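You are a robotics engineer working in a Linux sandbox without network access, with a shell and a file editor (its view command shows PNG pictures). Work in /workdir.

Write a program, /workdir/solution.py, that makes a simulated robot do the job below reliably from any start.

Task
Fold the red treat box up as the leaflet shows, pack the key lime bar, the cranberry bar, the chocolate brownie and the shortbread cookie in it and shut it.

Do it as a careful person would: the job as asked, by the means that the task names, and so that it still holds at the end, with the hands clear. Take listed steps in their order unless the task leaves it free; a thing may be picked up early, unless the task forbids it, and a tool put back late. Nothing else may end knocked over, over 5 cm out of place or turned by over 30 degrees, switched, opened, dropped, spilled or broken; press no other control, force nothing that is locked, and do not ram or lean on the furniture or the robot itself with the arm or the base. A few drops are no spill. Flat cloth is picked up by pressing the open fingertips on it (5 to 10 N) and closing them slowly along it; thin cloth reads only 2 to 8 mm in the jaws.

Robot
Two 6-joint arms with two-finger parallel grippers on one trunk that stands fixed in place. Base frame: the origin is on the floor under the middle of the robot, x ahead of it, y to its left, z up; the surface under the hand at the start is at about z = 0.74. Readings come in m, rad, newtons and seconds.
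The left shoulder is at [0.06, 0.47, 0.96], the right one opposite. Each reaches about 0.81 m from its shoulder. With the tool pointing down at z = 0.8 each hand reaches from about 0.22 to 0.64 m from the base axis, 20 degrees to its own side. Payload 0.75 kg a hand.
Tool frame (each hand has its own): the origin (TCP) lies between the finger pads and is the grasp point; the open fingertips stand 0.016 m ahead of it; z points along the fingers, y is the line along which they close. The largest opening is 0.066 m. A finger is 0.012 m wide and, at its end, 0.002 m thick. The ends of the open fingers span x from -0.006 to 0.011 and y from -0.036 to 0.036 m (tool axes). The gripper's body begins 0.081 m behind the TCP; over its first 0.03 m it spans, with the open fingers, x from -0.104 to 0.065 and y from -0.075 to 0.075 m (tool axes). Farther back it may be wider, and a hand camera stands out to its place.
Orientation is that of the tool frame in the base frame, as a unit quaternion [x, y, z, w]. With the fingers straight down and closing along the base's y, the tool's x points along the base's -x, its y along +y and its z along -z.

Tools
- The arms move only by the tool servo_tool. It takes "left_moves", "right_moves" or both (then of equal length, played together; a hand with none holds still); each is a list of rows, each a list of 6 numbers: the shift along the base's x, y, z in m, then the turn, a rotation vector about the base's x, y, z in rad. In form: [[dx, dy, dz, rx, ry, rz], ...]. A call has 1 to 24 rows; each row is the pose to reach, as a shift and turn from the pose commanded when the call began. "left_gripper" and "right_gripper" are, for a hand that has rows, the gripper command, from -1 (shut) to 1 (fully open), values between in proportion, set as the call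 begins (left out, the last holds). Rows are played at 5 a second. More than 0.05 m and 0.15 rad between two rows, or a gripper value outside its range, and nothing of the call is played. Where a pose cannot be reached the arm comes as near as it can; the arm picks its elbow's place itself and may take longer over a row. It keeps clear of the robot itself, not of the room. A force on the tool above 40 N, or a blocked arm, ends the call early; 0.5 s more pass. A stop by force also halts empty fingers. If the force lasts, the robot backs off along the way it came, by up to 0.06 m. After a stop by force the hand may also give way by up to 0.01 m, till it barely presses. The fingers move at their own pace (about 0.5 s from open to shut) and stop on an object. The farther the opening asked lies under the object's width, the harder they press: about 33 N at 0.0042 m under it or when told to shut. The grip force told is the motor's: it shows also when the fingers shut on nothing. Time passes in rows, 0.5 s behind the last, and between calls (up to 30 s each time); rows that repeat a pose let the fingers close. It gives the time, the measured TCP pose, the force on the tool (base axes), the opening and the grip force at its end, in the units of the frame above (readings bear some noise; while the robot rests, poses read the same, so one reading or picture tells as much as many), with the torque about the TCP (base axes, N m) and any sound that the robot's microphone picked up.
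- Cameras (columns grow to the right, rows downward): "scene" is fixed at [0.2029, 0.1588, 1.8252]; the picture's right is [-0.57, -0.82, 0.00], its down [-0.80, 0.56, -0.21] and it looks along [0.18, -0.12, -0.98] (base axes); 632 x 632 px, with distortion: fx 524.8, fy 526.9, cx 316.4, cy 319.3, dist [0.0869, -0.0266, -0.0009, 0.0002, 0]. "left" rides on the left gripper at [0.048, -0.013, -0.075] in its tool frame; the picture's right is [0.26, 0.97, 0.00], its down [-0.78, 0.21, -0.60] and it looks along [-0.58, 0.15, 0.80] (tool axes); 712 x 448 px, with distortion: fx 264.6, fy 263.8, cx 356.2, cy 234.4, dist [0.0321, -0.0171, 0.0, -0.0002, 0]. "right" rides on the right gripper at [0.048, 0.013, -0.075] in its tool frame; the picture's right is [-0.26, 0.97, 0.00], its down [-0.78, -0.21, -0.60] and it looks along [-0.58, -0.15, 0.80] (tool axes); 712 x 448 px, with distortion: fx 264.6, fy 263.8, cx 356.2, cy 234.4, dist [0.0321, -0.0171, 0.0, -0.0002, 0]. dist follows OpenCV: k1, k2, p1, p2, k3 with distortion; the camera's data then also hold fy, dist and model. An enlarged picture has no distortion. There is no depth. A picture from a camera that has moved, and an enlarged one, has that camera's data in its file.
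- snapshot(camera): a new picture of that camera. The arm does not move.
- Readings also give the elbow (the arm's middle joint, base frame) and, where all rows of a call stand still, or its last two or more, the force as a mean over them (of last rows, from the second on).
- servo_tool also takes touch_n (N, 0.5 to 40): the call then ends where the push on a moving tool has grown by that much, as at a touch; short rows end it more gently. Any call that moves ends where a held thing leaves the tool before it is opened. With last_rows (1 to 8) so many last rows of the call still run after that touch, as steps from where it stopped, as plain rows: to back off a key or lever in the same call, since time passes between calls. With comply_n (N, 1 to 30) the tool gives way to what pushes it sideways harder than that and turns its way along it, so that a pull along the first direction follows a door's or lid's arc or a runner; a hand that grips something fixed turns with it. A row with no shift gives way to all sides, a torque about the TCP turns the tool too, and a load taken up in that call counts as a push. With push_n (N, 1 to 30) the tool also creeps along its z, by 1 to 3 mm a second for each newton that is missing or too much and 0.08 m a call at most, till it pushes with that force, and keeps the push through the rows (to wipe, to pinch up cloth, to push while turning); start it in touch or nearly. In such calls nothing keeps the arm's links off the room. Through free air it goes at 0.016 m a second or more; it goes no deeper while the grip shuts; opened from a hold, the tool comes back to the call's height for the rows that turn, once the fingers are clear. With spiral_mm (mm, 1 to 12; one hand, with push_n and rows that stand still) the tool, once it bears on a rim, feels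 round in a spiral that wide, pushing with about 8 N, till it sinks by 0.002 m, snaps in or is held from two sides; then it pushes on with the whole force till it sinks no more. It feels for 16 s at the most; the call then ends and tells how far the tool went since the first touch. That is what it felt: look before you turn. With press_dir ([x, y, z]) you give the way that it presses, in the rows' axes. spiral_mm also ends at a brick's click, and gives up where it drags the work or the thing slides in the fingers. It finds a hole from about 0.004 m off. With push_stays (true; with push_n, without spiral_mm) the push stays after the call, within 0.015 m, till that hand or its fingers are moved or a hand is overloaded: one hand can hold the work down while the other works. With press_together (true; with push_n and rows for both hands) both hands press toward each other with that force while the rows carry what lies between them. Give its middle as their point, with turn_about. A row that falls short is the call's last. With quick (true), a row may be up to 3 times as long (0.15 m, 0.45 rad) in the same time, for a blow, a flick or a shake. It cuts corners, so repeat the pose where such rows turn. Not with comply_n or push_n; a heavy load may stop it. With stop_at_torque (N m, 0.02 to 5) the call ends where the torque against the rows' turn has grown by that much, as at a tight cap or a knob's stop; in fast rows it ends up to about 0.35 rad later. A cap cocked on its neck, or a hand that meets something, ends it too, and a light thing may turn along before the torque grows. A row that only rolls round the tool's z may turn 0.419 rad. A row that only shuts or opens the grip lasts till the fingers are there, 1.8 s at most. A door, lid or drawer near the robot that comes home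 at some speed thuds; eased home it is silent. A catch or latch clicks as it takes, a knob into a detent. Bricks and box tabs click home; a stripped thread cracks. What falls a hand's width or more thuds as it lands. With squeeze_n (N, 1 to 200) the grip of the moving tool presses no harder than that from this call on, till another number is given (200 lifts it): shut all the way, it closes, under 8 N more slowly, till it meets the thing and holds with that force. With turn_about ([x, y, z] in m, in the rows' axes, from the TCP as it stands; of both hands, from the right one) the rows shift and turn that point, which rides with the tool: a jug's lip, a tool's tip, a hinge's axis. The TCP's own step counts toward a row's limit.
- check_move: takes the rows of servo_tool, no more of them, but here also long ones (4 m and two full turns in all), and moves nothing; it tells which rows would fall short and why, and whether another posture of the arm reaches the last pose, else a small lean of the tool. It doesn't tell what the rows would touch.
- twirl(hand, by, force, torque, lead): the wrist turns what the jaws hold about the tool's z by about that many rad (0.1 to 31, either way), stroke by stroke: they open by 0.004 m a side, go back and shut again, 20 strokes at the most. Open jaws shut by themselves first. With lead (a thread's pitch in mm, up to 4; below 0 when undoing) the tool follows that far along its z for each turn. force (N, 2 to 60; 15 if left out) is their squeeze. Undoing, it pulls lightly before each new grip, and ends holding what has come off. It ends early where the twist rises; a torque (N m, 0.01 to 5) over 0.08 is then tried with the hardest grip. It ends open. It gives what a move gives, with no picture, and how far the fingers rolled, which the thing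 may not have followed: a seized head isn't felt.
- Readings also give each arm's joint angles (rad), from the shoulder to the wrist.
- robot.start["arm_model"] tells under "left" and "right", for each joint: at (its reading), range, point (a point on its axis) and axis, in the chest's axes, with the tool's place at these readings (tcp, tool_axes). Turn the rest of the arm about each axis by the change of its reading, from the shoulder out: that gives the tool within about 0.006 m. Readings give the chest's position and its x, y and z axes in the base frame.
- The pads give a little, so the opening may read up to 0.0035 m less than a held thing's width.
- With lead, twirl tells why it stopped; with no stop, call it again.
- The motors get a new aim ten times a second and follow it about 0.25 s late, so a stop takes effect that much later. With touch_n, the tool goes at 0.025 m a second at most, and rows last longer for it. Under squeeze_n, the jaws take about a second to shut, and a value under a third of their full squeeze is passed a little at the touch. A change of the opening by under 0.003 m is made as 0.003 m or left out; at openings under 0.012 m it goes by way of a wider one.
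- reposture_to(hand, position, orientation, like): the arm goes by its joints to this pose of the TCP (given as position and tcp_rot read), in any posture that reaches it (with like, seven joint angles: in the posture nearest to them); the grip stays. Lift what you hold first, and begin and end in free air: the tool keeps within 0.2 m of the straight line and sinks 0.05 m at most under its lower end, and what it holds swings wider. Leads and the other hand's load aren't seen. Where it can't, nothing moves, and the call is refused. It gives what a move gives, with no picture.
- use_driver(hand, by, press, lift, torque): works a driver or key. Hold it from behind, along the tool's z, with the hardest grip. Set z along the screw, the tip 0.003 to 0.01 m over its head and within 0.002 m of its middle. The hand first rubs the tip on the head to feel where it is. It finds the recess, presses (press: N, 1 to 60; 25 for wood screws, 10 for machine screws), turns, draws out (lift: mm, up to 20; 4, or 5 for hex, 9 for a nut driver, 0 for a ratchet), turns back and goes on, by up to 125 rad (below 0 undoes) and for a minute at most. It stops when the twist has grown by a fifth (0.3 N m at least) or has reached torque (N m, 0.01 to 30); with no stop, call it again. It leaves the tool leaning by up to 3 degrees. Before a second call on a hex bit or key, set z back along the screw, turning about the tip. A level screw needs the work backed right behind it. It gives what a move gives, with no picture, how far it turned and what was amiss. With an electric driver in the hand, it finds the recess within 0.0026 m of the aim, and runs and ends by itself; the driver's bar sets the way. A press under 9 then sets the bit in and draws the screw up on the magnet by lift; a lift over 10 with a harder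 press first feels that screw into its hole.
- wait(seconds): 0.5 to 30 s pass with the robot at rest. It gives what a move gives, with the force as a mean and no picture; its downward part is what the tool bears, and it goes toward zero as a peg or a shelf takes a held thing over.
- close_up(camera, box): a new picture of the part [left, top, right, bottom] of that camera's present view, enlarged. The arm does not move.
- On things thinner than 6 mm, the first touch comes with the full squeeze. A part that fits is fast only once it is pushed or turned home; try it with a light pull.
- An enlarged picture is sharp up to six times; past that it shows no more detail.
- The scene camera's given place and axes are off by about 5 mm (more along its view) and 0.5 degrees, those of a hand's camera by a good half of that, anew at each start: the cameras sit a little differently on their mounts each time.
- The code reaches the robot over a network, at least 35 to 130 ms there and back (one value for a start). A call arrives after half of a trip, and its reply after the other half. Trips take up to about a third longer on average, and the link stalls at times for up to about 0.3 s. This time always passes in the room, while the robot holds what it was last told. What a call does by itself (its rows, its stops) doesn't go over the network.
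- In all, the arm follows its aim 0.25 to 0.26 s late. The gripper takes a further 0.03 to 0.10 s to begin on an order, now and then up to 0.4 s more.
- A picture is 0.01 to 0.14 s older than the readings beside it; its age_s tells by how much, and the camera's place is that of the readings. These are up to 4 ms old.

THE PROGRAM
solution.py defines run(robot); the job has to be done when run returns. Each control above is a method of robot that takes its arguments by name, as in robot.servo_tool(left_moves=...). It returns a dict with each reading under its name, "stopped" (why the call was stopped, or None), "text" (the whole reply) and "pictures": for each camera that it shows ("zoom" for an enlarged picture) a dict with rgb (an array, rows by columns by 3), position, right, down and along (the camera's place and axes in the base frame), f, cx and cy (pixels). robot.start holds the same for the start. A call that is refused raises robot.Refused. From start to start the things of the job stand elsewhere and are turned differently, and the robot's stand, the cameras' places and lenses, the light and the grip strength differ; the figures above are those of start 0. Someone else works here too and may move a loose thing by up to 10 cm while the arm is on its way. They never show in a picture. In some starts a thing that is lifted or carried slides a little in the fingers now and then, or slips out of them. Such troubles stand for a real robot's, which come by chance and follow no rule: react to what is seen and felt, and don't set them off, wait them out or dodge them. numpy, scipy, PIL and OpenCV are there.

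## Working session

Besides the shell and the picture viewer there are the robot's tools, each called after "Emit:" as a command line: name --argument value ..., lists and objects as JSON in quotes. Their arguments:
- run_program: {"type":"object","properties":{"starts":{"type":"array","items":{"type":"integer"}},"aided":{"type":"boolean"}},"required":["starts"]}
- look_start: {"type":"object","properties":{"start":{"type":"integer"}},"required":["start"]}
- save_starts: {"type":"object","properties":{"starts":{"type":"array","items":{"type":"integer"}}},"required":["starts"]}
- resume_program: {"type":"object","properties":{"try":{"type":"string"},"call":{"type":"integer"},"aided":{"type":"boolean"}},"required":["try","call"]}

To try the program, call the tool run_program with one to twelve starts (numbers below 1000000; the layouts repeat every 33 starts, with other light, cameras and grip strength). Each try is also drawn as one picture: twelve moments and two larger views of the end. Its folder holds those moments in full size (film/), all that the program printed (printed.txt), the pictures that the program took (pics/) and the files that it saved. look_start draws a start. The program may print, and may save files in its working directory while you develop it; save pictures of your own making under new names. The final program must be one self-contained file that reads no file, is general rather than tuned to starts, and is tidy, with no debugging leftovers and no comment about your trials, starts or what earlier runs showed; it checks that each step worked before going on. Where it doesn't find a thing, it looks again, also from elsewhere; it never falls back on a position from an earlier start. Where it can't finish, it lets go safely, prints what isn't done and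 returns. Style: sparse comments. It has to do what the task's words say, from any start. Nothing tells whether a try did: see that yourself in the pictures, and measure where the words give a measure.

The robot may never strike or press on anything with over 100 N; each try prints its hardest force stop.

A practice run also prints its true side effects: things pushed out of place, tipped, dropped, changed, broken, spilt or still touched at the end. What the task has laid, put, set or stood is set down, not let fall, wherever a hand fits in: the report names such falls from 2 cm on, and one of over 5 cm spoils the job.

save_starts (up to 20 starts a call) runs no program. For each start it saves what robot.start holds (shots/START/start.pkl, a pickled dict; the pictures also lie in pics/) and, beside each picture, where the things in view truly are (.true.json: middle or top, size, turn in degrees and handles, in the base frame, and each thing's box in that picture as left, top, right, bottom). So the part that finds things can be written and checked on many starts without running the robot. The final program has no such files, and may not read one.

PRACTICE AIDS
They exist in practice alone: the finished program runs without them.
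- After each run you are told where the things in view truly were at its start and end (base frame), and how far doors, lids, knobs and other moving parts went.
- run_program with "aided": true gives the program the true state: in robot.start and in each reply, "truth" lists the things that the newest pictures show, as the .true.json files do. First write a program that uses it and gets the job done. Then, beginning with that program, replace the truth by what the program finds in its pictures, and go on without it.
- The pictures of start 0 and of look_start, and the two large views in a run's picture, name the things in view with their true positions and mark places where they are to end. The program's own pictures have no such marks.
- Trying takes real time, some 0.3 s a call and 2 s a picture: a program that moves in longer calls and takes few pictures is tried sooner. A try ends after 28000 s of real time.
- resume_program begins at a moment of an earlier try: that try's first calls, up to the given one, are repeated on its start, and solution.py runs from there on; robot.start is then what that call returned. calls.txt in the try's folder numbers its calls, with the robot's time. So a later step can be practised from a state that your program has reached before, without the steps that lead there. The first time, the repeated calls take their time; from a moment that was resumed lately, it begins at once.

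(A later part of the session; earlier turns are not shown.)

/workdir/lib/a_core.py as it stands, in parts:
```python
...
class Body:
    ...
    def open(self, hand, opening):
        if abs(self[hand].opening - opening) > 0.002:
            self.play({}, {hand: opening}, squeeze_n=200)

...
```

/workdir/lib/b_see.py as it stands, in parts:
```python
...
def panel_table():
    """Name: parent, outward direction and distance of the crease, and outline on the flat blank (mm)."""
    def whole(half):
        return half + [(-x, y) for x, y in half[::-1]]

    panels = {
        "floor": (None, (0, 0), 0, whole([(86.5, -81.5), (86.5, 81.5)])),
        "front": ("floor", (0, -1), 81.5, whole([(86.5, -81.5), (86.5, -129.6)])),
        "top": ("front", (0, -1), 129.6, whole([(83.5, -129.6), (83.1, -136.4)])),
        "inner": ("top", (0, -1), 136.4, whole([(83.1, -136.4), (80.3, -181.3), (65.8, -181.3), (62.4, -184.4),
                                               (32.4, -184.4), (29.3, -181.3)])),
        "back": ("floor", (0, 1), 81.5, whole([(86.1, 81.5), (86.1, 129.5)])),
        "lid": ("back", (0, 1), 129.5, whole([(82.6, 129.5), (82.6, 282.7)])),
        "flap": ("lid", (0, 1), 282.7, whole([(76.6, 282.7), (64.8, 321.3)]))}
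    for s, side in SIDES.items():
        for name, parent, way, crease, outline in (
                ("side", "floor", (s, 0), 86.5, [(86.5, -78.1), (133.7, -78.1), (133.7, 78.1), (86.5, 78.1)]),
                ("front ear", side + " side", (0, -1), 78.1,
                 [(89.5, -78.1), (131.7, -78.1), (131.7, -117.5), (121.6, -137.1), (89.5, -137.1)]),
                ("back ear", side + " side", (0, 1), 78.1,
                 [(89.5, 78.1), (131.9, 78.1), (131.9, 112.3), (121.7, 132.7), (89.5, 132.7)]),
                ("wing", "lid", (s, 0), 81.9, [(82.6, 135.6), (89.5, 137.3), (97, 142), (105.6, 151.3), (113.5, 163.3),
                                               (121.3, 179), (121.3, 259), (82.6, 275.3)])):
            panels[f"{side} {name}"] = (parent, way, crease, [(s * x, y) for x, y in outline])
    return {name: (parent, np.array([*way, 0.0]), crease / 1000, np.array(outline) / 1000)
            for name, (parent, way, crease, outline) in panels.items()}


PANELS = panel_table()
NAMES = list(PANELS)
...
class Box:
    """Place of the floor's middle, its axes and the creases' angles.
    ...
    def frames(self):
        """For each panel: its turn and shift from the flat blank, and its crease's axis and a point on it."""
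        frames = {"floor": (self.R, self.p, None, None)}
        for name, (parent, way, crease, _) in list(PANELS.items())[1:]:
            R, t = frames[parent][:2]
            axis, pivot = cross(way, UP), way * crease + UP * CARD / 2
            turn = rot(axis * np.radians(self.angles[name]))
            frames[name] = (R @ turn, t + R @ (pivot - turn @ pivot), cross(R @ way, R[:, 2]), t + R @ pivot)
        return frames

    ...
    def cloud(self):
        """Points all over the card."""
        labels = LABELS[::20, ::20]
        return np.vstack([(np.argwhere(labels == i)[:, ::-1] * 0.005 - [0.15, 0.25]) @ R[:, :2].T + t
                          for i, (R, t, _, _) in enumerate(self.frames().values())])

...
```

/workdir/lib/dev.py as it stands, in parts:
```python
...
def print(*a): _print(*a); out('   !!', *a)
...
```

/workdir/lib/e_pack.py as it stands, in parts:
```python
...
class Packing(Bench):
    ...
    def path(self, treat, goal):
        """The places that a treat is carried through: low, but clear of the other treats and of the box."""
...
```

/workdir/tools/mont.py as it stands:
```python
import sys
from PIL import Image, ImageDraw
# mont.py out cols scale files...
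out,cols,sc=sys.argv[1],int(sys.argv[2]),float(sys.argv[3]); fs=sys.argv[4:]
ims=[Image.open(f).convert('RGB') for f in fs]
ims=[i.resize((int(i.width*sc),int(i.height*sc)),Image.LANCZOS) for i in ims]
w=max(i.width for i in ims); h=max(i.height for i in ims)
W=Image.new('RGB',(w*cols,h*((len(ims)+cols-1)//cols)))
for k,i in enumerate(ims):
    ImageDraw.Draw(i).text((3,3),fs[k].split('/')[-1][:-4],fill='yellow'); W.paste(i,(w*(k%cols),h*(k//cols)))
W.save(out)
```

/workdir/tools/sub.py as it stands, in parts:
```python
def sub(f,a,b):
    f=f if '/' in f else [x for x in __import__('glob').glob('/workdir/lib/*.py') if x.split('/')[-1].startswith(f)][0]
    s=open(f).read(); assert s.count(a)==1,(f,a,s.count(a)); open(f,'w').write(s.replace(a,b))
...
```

```bash
cd /workdir; ls runs | head -12; ls runs/001*/pics 2>/dev/null | head -30
```

```text
002_start0
003_start0
004_start13
005_start1
005_start13
005_start5
006_start13
007_start13
008_start13
009_start13
010_start13
011_start13
```

```bash
cd /workdir && ls runs/002_start0/pics runs/003_start0/pics | head -40; python3 - <<'E'
from PIL import Image
im=Image.open('/workdir/runs/070_start41/film/11_1039s.png'); print(im.size)
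E
```

```text
runs/002_start0/pics:
000_left.json
000_left.png
000_right.json
000_right.png
000_scene.json
000_scene.png
001_zoom.json
001_zoom.png
002_zoom.json
002_zoom.png
003_zoom.json
003_zoom.png
004_zoom.json
004_zoom.png
005_zoom.json
005_zoom.png
006_zoom.json
006_zoom.png
007_zoom.json
007_zoom.png
008_zoom.json
008_zoom.png
009_zoom.json
009_zoom.png

runs/003_start0/pics:
000_left.json
000_left.png
000_right.json
000_right.png
000_scene.json
000_scene.png
004_zoom.json
004_zoom.png
005_zoom.json
005_zoom.png
006_zoom.json
006_zoom.png
007_zoom.json
(640, 400)
```

```bash
cd /workdir && python3 tools/mont.py view/m.png 3 0.8 runs/003_start0/pics/*zoom.png 2>&1 | tail -2; ls runs/003_start0/pics/*.png | wc -l
```

```text
16
```

View /workdir/view/m.png

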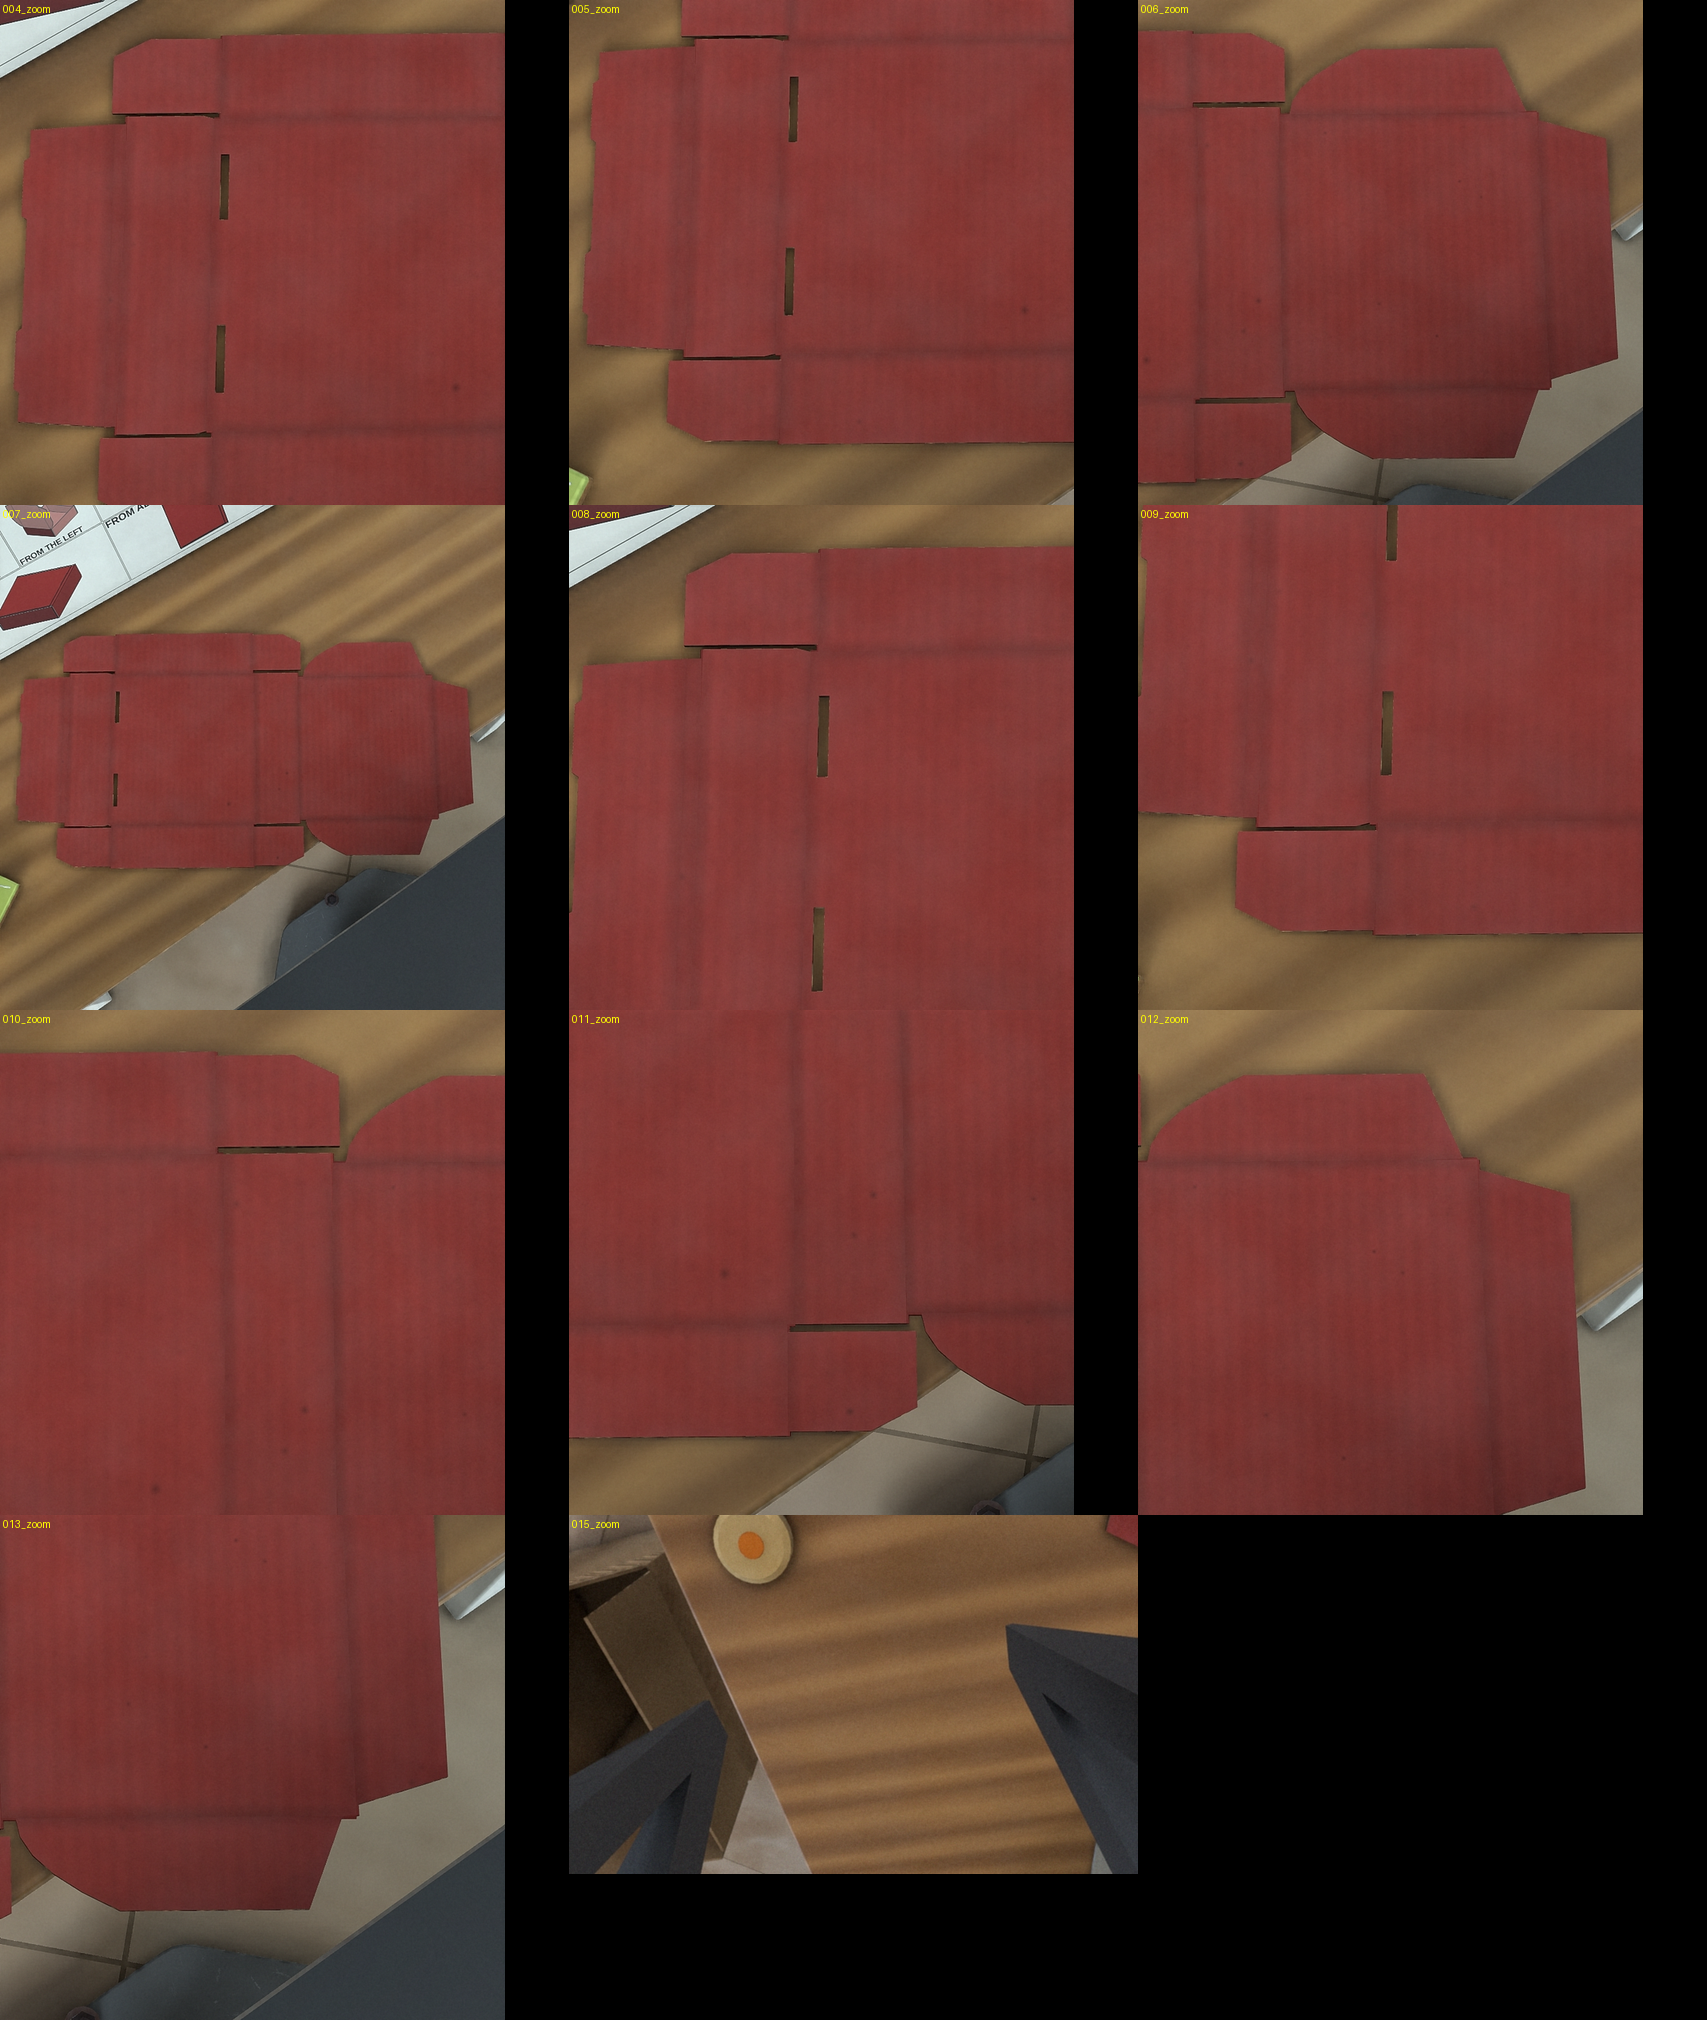

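```bash
cd /workdir && python3 tools/mont.py view/m.png 3 0.7 runs/002_start0/pics/00[1-6]_zoom.png 2>&1 | tail -2
```

```text
(no output)
```

View /workdir/view/m.png

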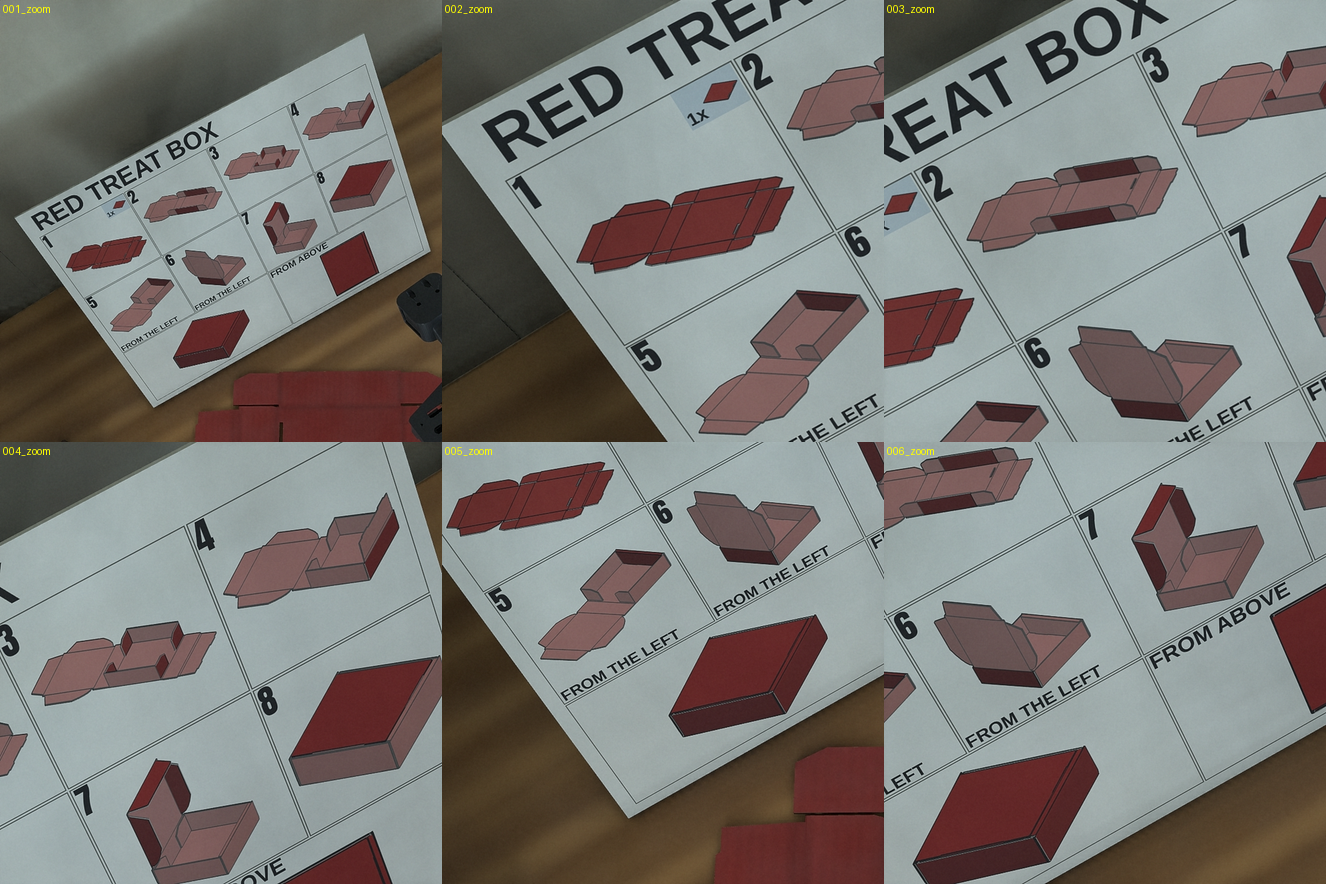

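```bash
cd /workdir
cat tools/dry3.py; cat tools/lib.py | head -60; cat tools/sub.py; cat tools/smoke.py
```

```text
# kinematic clearance check with faked vision: dry3.py START [stage ...]
import sys,pickle,os,json,glob,numpy as np
from scipy.spatial import cKDTree
from scipy.spatial.transform import Rotation as Rot
G={}; exec(compile(''.join(open(f'/workdir/lib/{n}.py').read() for n in ('a_core','b_see','b_treat','c_bench','d_fold','e_pack','f_job')),'solution.py','exec'),G); globals().update({k:v for k,v in G.items() if not k.startswith('__')})
S=int(sys.argv[1]); st=pickle.load(open(f'/workdir/shots/{S}/start.pkl','rb')); T={}
for fn in glob.glob(f'/workdir/shots/{S}/pics/000_*.true.json'):
    d=json.load(open(fn)); T.update({t['name']:t for t in (d['things'] if isinstance(d,dict) else d)})
src=open('/workdir/tools/dry2.py').read(); exec(src[src.index('def grid'):src.index('class Fake')])
class Fake:
    Refused=RuntimeError; start=st; w={'left':0.066,'right':0.066}; t=0
    def reply(s):
        r=dict(st,clock=s.t,stopped=None,text='',heard='click click')
        for a in j.body.arms.values():
            h=a.name; p,R=a.chain(a.aim)[:2]; r[h+'_position']=list(p); r[h+'_tcp_rot']=list(Rot.from_matrix(R).as_quat()); r[h+'_joint angles']=list(np.insert(a.aim,2,0)); r[h+'_gripper_width']=s.w[h]
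        return r
    def reposture_to(s,hand,like,**k): next(a for a in j.body.arms.values() if a.name==hand).aim=np.delete(like,2); s.t+=2.5; return s.reply()
    def servo_tool(s,**k): s.t+=0.6+0.2*max(len(v) for n,v in k.items() if 'moves' in n); return s.reply()
    def wait(s,seconds): s.t+=seconds; return s.reply()
f=Fake(); j=Job(f); t=T['red treat box']; REV=abs(t['yaw'])<90; B0=Box([*t['centre'][:2],0.74],rot(UP*np.radians(t['yaw']))@np.diag([-1 if REV else 1,1,1]))
W={n:Treat(n,[*T[n]['centre'][:2],0.74],np.radians(T[n]['yaw'])) for n in TREATS}; SC=View(st['pictures']['scene']); CUR=[None]
Bench.view=lambda s,*a:SC; Bench.locate=lambda s,o=():s.box.angles.update(o[0] if o else {}); Bench.survey=lambda s:(s.chart(SC),s.rest('rear','front'),REV and s.body.swap(),setattr(s,'box',B0),paint(s),s.chart(SC),s.rest(*HANDS),print('edge',s.edge))
def paint(s): s.table[np.ix_((MAP_X>0.3)&(MAP_X<0.6),(MAP_Y>(-0.56 if REV else -0.46))&(MAP_Y<float(os.environ.get('EDGE',{29:0.385,62:0.385,95:0.385,3:0.6,7:0.6,18:0.555,16:0.5,19:0.52}.get(S,0.48)))))]=1
def stands(s,n,a,*k): s.box.angles[n]=a; return True
Job.ear_angle=lambda s,n:s.box.angles[n]
if os.environ.get('SHIFT'):
    for h,a in j.body.arms.items(): a.shift=np.array(eval(os.environ['SHIFT']))*[1,INWARD[h],1]/1000
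Bench.stands=stands; G['fit_view']=lambda *a:(None,0); cal=Bench.calibrate; Bench.calibrate=lambda s,h:cal(s,h) or True
Packing.mind_neighbours=lambda *a:None
def ft(v,n,*a,**k): CUR[0]=n; return Treat(n,W[n].p,W[n].yaw),0.9
G['find_treat']=ft; mt=Packing.move_treat
def move_treat(s,h,n,goal,way,angles,turn):
    print('   move',h,n[:3],W[n].p[:2].round(3),goal[:2].round(3),angles,round(np.degrees(turn))); mt(s,h,n,goal,way,angles,turn); W[n]=s.treats[n]
Packing.move_treat=move_treat
dn=Packing.draw_nearer
def draw_nearer(s,h,t,g):
    dn(s,h,t,g); W[t.name]=Treat(t.name,s.body[h].goal().p*[1,1,0]+UP*0.74,t.yaw); print('   drawn',t.name,t.p[:2].round(2),W[t.name].p[:2].round(2))
Packing.draw_nearer=draw_nearer
if os.environ.get("OFF"):
    db=Folding.drag_box; x,y,a=eval(os.environ["OFF"]); Job.in_place=lambda s,*k:getattr(s,"dragged",0)
    def drag(s): db(s); s.dragged=1; s.box=Box(s.place.at(x,y),rot(UP*np.radians(a))@s.place.R,s.box.angles)
    Folding.drag_box=drag
if os.environ.get("RETRY"):
    rf=Folding.roll_front; Folding.roll_front=lambda s:(rf(s),s.seat_tabs(),s.rest("front"),rf(s))
DYN=os.environ.get('DYN'); M={}; play0=Body.play
def note(k,v,info=''):
    if k not in M or v<M[k][0]: M[k]=(v,info)
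def play(b,rows,grip=None,**o):
    if os.environ.get('V'): print(sys._getframe(2).f_code.co_name,{h:b[h].pose(r[-1][0]).p.round(3) for h,r in rows.items()})
    for h,w in (grip or {}).items(): f.w[b[h].name]=W[CUR[0]].width if o.get('squeeze_n')==SQUEEZE else w+0.007 if 11<o.get('squeeze_n',0)<18 else w
    tag=sys._getframe(1); names=[]
    while tag and len(names)<4:
        if tag.f_code.co_name not in ('move','<module>','anchor','travel'): names.append(f'{tag.f_code.co_name}')
        tag=tag.f_back
    tag='<'.join(names[:2]); T=cKDTree(j.box.cloud()); C={h:cloud(b[h].name,f.w[b[h].name]) for h in HANDS}
    for i in range(0,max([len(r) for r in rows.values()]+[0]),2):
        V={}
        for h in HANDS:
            a=b[h]; q=rows[h][min(i,len(rows[h])-1)][0] if h in rows else a.aim; p,R,_,pts=a.chain(q); p=p+a.shift; pts=pts+a.shift; body,fin=(c@R.T+p for c in C[h])
            fore=pts[2]+(pts[3]-pts[2])*np.linspace(0,1,16)[:,None]; V[h]=np.vstack([body,fin]),fore
            if h in rows:
                note('table',body[:,2].min()-0.74,tag); note('box',min(T.query(body)[0].min(),T.query(fore)[0].min()-0.035),tag); A=np.vstack([body,fin])
                if 'dry' in o: note('fingers',T.query(fin)[0].min(),tag)
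                note('leaflet',(0.60+0.55*(A[:,2]-0.74)-A[:,0]).min(),tag); note('lim',np.minimum(q-a.range[:,0],a.range[:,1]-q).min()/1000*57.3,tag)
                B_=np.vstack([A,fore+[0,0.03,0]]); note('shelf',np.maximum((0.47 if REV else 0.41)-B_[:,0],(0.385 if REV else j.edge if DYN else 0.44)-B_[:,1]).min(),tag+str(B_[np.maximum(0.47-B_[:,0],0.385-B_[:,1]).argmin()].round(2))+str(p.round(2))); low=A[A[:,2]<0.86]; note('platform',(low[:,0].min() if len(low) else 1)-0.17,tag)
                if 'dry' not in o: note('q4',abs(q[4])/1000*57.3,tag); prev=rows[h][min(i,len(rows[h])-1)-1][0] if 0<i else a.aim; note('-dq',-abs(q-prev).max()*57.3/1000,tag)
        (A,fa),(B,fb)=V['front'],V['rear']; tb=cKDTree(B)
        note('hands',min(tb.query(A)[0].min(),tb.query(fa)[0].min()-0.035,cKDTree(A).query(fb)[0].min()-0.035),tag)
    if 'dry' not in o: return play0(b,rows,grip,**o)
anchor0=Body.anchor
def anchor(b,h,q):
    a=b[h]; play(b,{h:[(a.aim+(q-a.aim)*t,np.zeros(3)) for t in np.linspace(0,1,20)[1:]]},dry=True); anchor0(b,h,q)
Body.anchor=anchor; Body.play=play
lim=dict(table=25,box=15,leaflet=-150,q4=15,lim=8,platform=20,hands=30,fingers=12,shelf=40 if REV else 15); lim['-dq']=-17
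for s in sys.argv[2:] or ('get_ready','fold_sides','fold_ears','fold_front','fold_lid','fold_back','pack','shut'):
    M.clear(); t0=f.t
    if s=='fold': j.box.angles|={n:90 for n in NAMES if n!='floor'}|dict(back=48,lid=0,flap=66); continue
    try: getattr(j,s)()
    except Trouble as e: print('TROUBLE',e)
    print(S,s,f'{f.t-t0:.0f}s',' '.join(f"{k}={v*1000:.0f}[{i}]" for k,(v,i) in M.items() if v*1000<lim[k]))
import sys,pickle,numpy as np,cv2,glob,json,os
from PIL import Image
G={}; exec(compile(''.join(open(f'/workdir/lib/{n}.py').read() for n in ('a_core','b_see','b_treat','c_bench','d_fold','e_pack','f_job')),'solution.py','exec'),G); globals().update({k:v for k,v in G.items() if not k.startswith('__')})
np.set_printoptions(precision=4,suppress=True,linewidth=200)
TRUE = {'near side':'right side','far side':'left side','near front ear':'right front ear','far front ear':'left front ear','near back ear':'right back ear','far back ear':'left back ear','front':'front wall','top':'wall top','inner':'inner wall','back':'back wall','lid':'lid','flap':'lid flap','near wing':'right lid wing','far wing':'left lid wing'}
def load(run):
    """list of (record, View) for a run's pictures"""
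    R=pickle.load(open(f'/workdir/runs/{run}/views.pkl','rb')); files=sorted(f for f in glob.glob(f'/workdir/runs/{run}/pics/*.png') if '/000_' not in f)
    files=files[len(files)-len(R):] if len(files)>len(R) else files
    for r,f in zip(R,files): r['file']=f
    return R
def view_of(r):
    v=View(dict(r['lens'],rgb=np.array(Image.open(r['file']).convert('RGB')))); v.p,v.R=r['p'],r['R']; return v
def box_of(r): return Box(*r['box'][1:])
def true_angles(*rs):
    return {n:r['truth']['red treat box '+t]['now'] for r in rs for n,t in TRUE.items() if 'red treat box '+t in r['truth']}
def draw(v,box=None,k=1,col=(0,255,255),crop=None):
    im=cv2.resize(v.picture['rgb'][...,::-1],None,fx=k,fy=k,interpolation=cv2.INTER_CUBIC).copy()
    if box is not None:
        for s in box.slabs():
            px=v.project(s[:len(s)//2])
            if abs(px).max()<2000: cv2.polylines(im,[np.round(((px+0.5)*k-0.5)*16).astype(np.int32)],True,col,1,cv2.LINE_AA,4)
    if crop is not None:
        px=v.project(crop); c=px.mean(0); w=max(np.ptp(px,axis=0))/2+6; im=cv2.resize(cv2.getRectSubPix(im,(int(2*w*k),int(2*w*k)),tuple(map(float,c*k))),(380,380),interpolation=cv2.INTER_AREA)
    return im
def sheet(T,cols,out='/workdir/view/m.png'):
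    T=list(T)
    while len(T)%cols: T.append(T[0]*0)
    cv2.imwrite(out,np.vstack([np.hstack(T[i:i+cols]) for i in range(0,len(T),cols)]))
def sub(f,a,b):
    f=f if '/' in f else [x for x in __import__('glob').glob('/workdir/lib/*.py') if x.split('/')[-1].startswith(f)][0]
    s=open(f).read(); assert s.count(a)==1,(f,a,s.count(a)); open(f,'w').write(s.replace(a,b))
def cut(f,a,b,new):
    """replace from the start of a up to (not including) b"""
    f=f if '/' in f else [x for x in __import__('glob').glob('/workdir/lib/*.py') if x.split('/')[-1].startswith(f)][0]
    s=open(f).read(); assert s.count(a)==1,(f,a,s.count(a)); i=s.index(a); k=s.index(b,i+1) if b else len(s); open(f,'w').write(s[:i]+new+s[k:])
# runs solution.py against a fake robot that returns the start's pictures, to catch plain errors
import pickle,os,runpy,numpy as np,sys
os.chdir('/tmp'); G=runpy.run_path('/workdir/solution.py'); st=pickle.load(open('/workdir/shots/%s/start.pkl' % (sys.argv[2:] or [12])[0],'rb'))
class F:
    Refused=KeyError; start=st; n=0
    def __getattr__(s,name):
        def call(**k):
            s.n+=1
            if s.n>int(sys.argv[1]): raise SystemExit('enough')
            return dict(st,stopped=None,pictures=dict(st['pictures'],zoom=st['pictures']['scene']))
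        return call
G['run'](F())
```

```bash
cd /workdir && grep -n "gauge back\|STAND THE BACK\|back=" runs/068_start53/dev.txt | head -12; sed -n '/ck fold_lid/,/ck pack/p' runs/068_start53/dev.txt | cut -c1-210
```

```text
124:c448 t847 STAND THE BACK WALL UP
126:    gauge back 42
[ck fold_lid: call 290]
[ck 290: call 290]
c290 t536 PRISE UP THE FAR WING
    prise far wing False 61/10/26 61/10/15 61/10/27 60/13/26 38/0/32 37/0/33 40/2/29
   c306 t570 box(-14,-16,-1.4) mm0.021 [95,95] ns=90 fs=90 nfe=90 ffe=90 front=90 top=81 inner=98 err(-1,0,-0.5)
[ck 306: call 306]
c306 t570 SLIDE THE BOX INTO PLACE
   c319 t588 box(-5,-6,-1.1) mm0.023 [95,95] ns=90 fs=90 nfe=90 ffe=90 front=90 top=81 inner=98 err(-0,-0,0.2)
    prise far wing True 61/9/26 61/10/17 61/10/27 60/16/26 49/9/21 42/9/24 41/8/24
   c334 t619 box(-0,-4,-2.6) mm0.022 [95,95] ns=90 nfe=90 ffe=90 front=90 top=81 inner=98 fw=19 err(-0,0,-0.3)
[ck 334: call 334]
c334 t619 PRISE UP THE NEAR WING
    prise near wing False 60/10/26 53/10/22 53/10/30 53/12/30 38/0/24 38/0/25 39/0/8
   c349 t650 box(0,-4,-2.3) mm0.022 [95,95] ns=90 nfe=90 ffe=90 front=90 top=81 inner=98 fw=19 err(-1,-0,-0.6)
    prise near wing False 62/10/29 43/1/20 43/0/28 39/1/27 36/0/35 36/0/34 38/0/10
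   c364 t676 box(-2,-6,-1.3) mm0.022 [95,95] ns=90 fs=90 nfe=90 ffe=90 front=90 top=81 inner=98 err(-0,0,-0.6)
    prise near wing True 56/10/27 55/9/25 55/10/28 55/13/30 52/10/27 49/11/26 42/6/11
   c379 t707 box(-3,-8,-0.4) mm0.019 [95,95] ns=90 fs=90 nfe=90 ffe=90 front=90 top=81 inner=98 err(-0,-1,-0.5)
[ck 379: call 379]
c379 t707 FOLD THE FAR WING UP
   c397 t741 box(-6,-7,-1.5) mm0.033 [95,95] ns=90 nfe=90 ffe=90 front=90 top=81 inner=98 fw=99 err(-0,0,-0.4)
    gauge fw 108
    gauge fw 108
[ck 397: call 397]
c397 t741 FOLD THE NEAR WING UP
   c415 t779 box(-7,-5,-1.0) mm0.043 [95,95] ns=90 nfe=90 ffe=90 front=90 top=81 inner=98 nw=96 fw=99 err(1,0,-0.9)
    gauge nw 111
    gauge nw 102
[ck 415: call 415]
c415 t779 PRISE UP THE FLAP
    prise flap True 58/10/26 58/10/24 58/10/30 58/16/31 51/11/28 43/12/28 42/8/13
   c430 t812 box(-8,-8,-0.9) mm0.047 [95,95] ns=90 nfe=90 ffe=90 front=90 top=81 inner=98 flap=14 nw=96 fw=99 err(-0,-1,-1.0)
[ck 430: call 430]
c430 t812 FOLD THE FLAP UP
   c448 t847 box(-9,-8,-0.6) mm0.054 [95,95] ns=90 nfe=90 ffe=90 front=90 top=81 inner=98 flap=73 nw=96 fw=99 err(-1,0,-1.3)
    gauge flap 66
[ck fold_back: call 448]
[ck 448: call 448]
c448 t847 STAND THE BACK WALL UP
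   c475 t907 box(-11,-14,0.5) mm0.041 [95,95] ns=90 nfe=90 ffe=90 front=89 top=94 inner=85 flap=72 nw=94 err(-1,-0,-0.4)
    gauge back 42
[ck pack: call 475]
```

```bash
cd /workdir && python3 - <<'E'
import sys; sys.path.insert(0,'tools')
from sub import *
# the floor becomes a panel that can rise about the back crease
sub('b_see','''"floor": (None, (0, 0), 0, whole''','''"floor": (None, (0, -1), -81.5, whole''')
sub('b_see','''"back": ("floor", (0, 1), 81.5,''','''"back": (None, (0, 1), 81.5,''')
sub('b_see','''    """Name: parent, outward direction and distance of the crease, and outline on the flat blank (mm)."""''',
'''    """Name: parent, outward direction and distance of the crease, and outline on the flat blank (mm).
    The floor and the back wall share a crease, and either may be the one that lies on the table."""''')
sub('b_see','''        frames = {"floor": (self.R, self.p, None, None)}
        for name, (parent, way, crease, _) in list(PANELS.items())[1:]:
            R, t = frames[parent][:2]
''','''        frames = {}
        for name, (parent, way, crease, _) in PANELS.items():
            R, t = frames[parent][:2] if parent else (self.R, self.p)
''')
E
python3 - <<'E'
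import sys; sys.path.insert(0,'/workdir/tools')
from lib import *
tray={n:90 for n in NAMES if 'side' in n or 'ear' in n.split()[-1:] or n in('front','top','inner')}
print(tray)
def moment(**a):
    b=Box([0,0,0],np.eye(3),tray|{k.replace('_',' '):v for k,v in a.items()}); c=b.cloud(); return (c[:,1].mean()*1000-81.5).round(1), (c[:,2].max()*1000).round()
for back in (30,35,40,45,50):
    print(back,'rocked',moment(floor=back),'folded',moment(floor=back,flap=70,near_wing=95,far_wing=95),'flat',moment(back=back),moment(back=back,flap=70,near_wing=95,far_wing=95), [moment(floor=f,back=back-f)[0] for f in range(0,back+1,5)])
E
```

```text
{'front': 90, 'top': 90, 'inner': 90, 'near side': 90, 'near front ear': 90, 'near back ear': 90, 'far side': 90, 'far front ear': 90, 'far back ear': 90}
30 rocked (np.float64(1.1), np.float64(126.0)) folded (np.float64(0.6), np.float64(126.0)) flat (np.float64(-17.2), np.float64(119.0)) (np.float64(-18.9), np.float64(139.0)) [np.float64(-17.2), np.float64(-14.3), np.float64(-11.3), np.float64(-8.3), np.float64(-5.2), np.float64(-2.0), np.float64(1.1)]
35 rocked (np.float64(4.5), np.float64(135.0)) folded (np.float64(4.0), np.float64(135.0)) flat (np.float64(-19.4), np.float64(137.0)) (np.float64(-21.3), np.float64(153.0)) [np.float64(-19.4), np.float64(-16.2), np.float64(-12.9), np.float64(-9.5), np.float64(-6.0), np.float64(-2.5), np.float64(1.0), np.float64(4.5)]
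40 rocked (np.float64(8.3), np.float64(144.0)) folded (np.float64(7.7), np.float64(144.0)) flat (np.float64(-21.9), np.float64(154.0)) (np.float64(-24.0), np.float64(166.0)) [np.float64(-21.9), np.float64(-18.5), np.float64(-14.8), np.float64(-11.1), np.float64(-7.3), np.float64(-3.4), np.float64(0.5), np.float64(4.4), np.float64(8.3)]
45 rocked (np.float64(12.3), np.float64(152.0)) folded (np.float64(11.8), np.float64(152.0)) flat (np.float64(-24.8), np.float64(169.0)) (np.float64(-26.9), np.float64(178.0)) [np.float64(-24.8), np.float64(-21.0), np.float64(-17.1), np.float64(-13.0), np.float64(-8.9), np.float64(-4.6), np.float64(-0.4), np.float64(3.9), np.float64(8.1), np.float64(12.3)]
50 rocked (np.float64(16.6), np.float64(158.0)) folded (np.float64(16.1), np.float64(158.0)) flat (np.float64(-27.9), np.float64(183.0)) (np.float64(-30.1), np.float64(189.0)) [np.float64(-27.9), np.float64(-23.8), np.float64(-19.6), np.float64(-15.3), np.float64(-10.8), np.float64(-6.2), np.float64(-1.6), np.float64(3.0), np.float64(7.6), np.float64(12.2), np.float64(16.6)]
```

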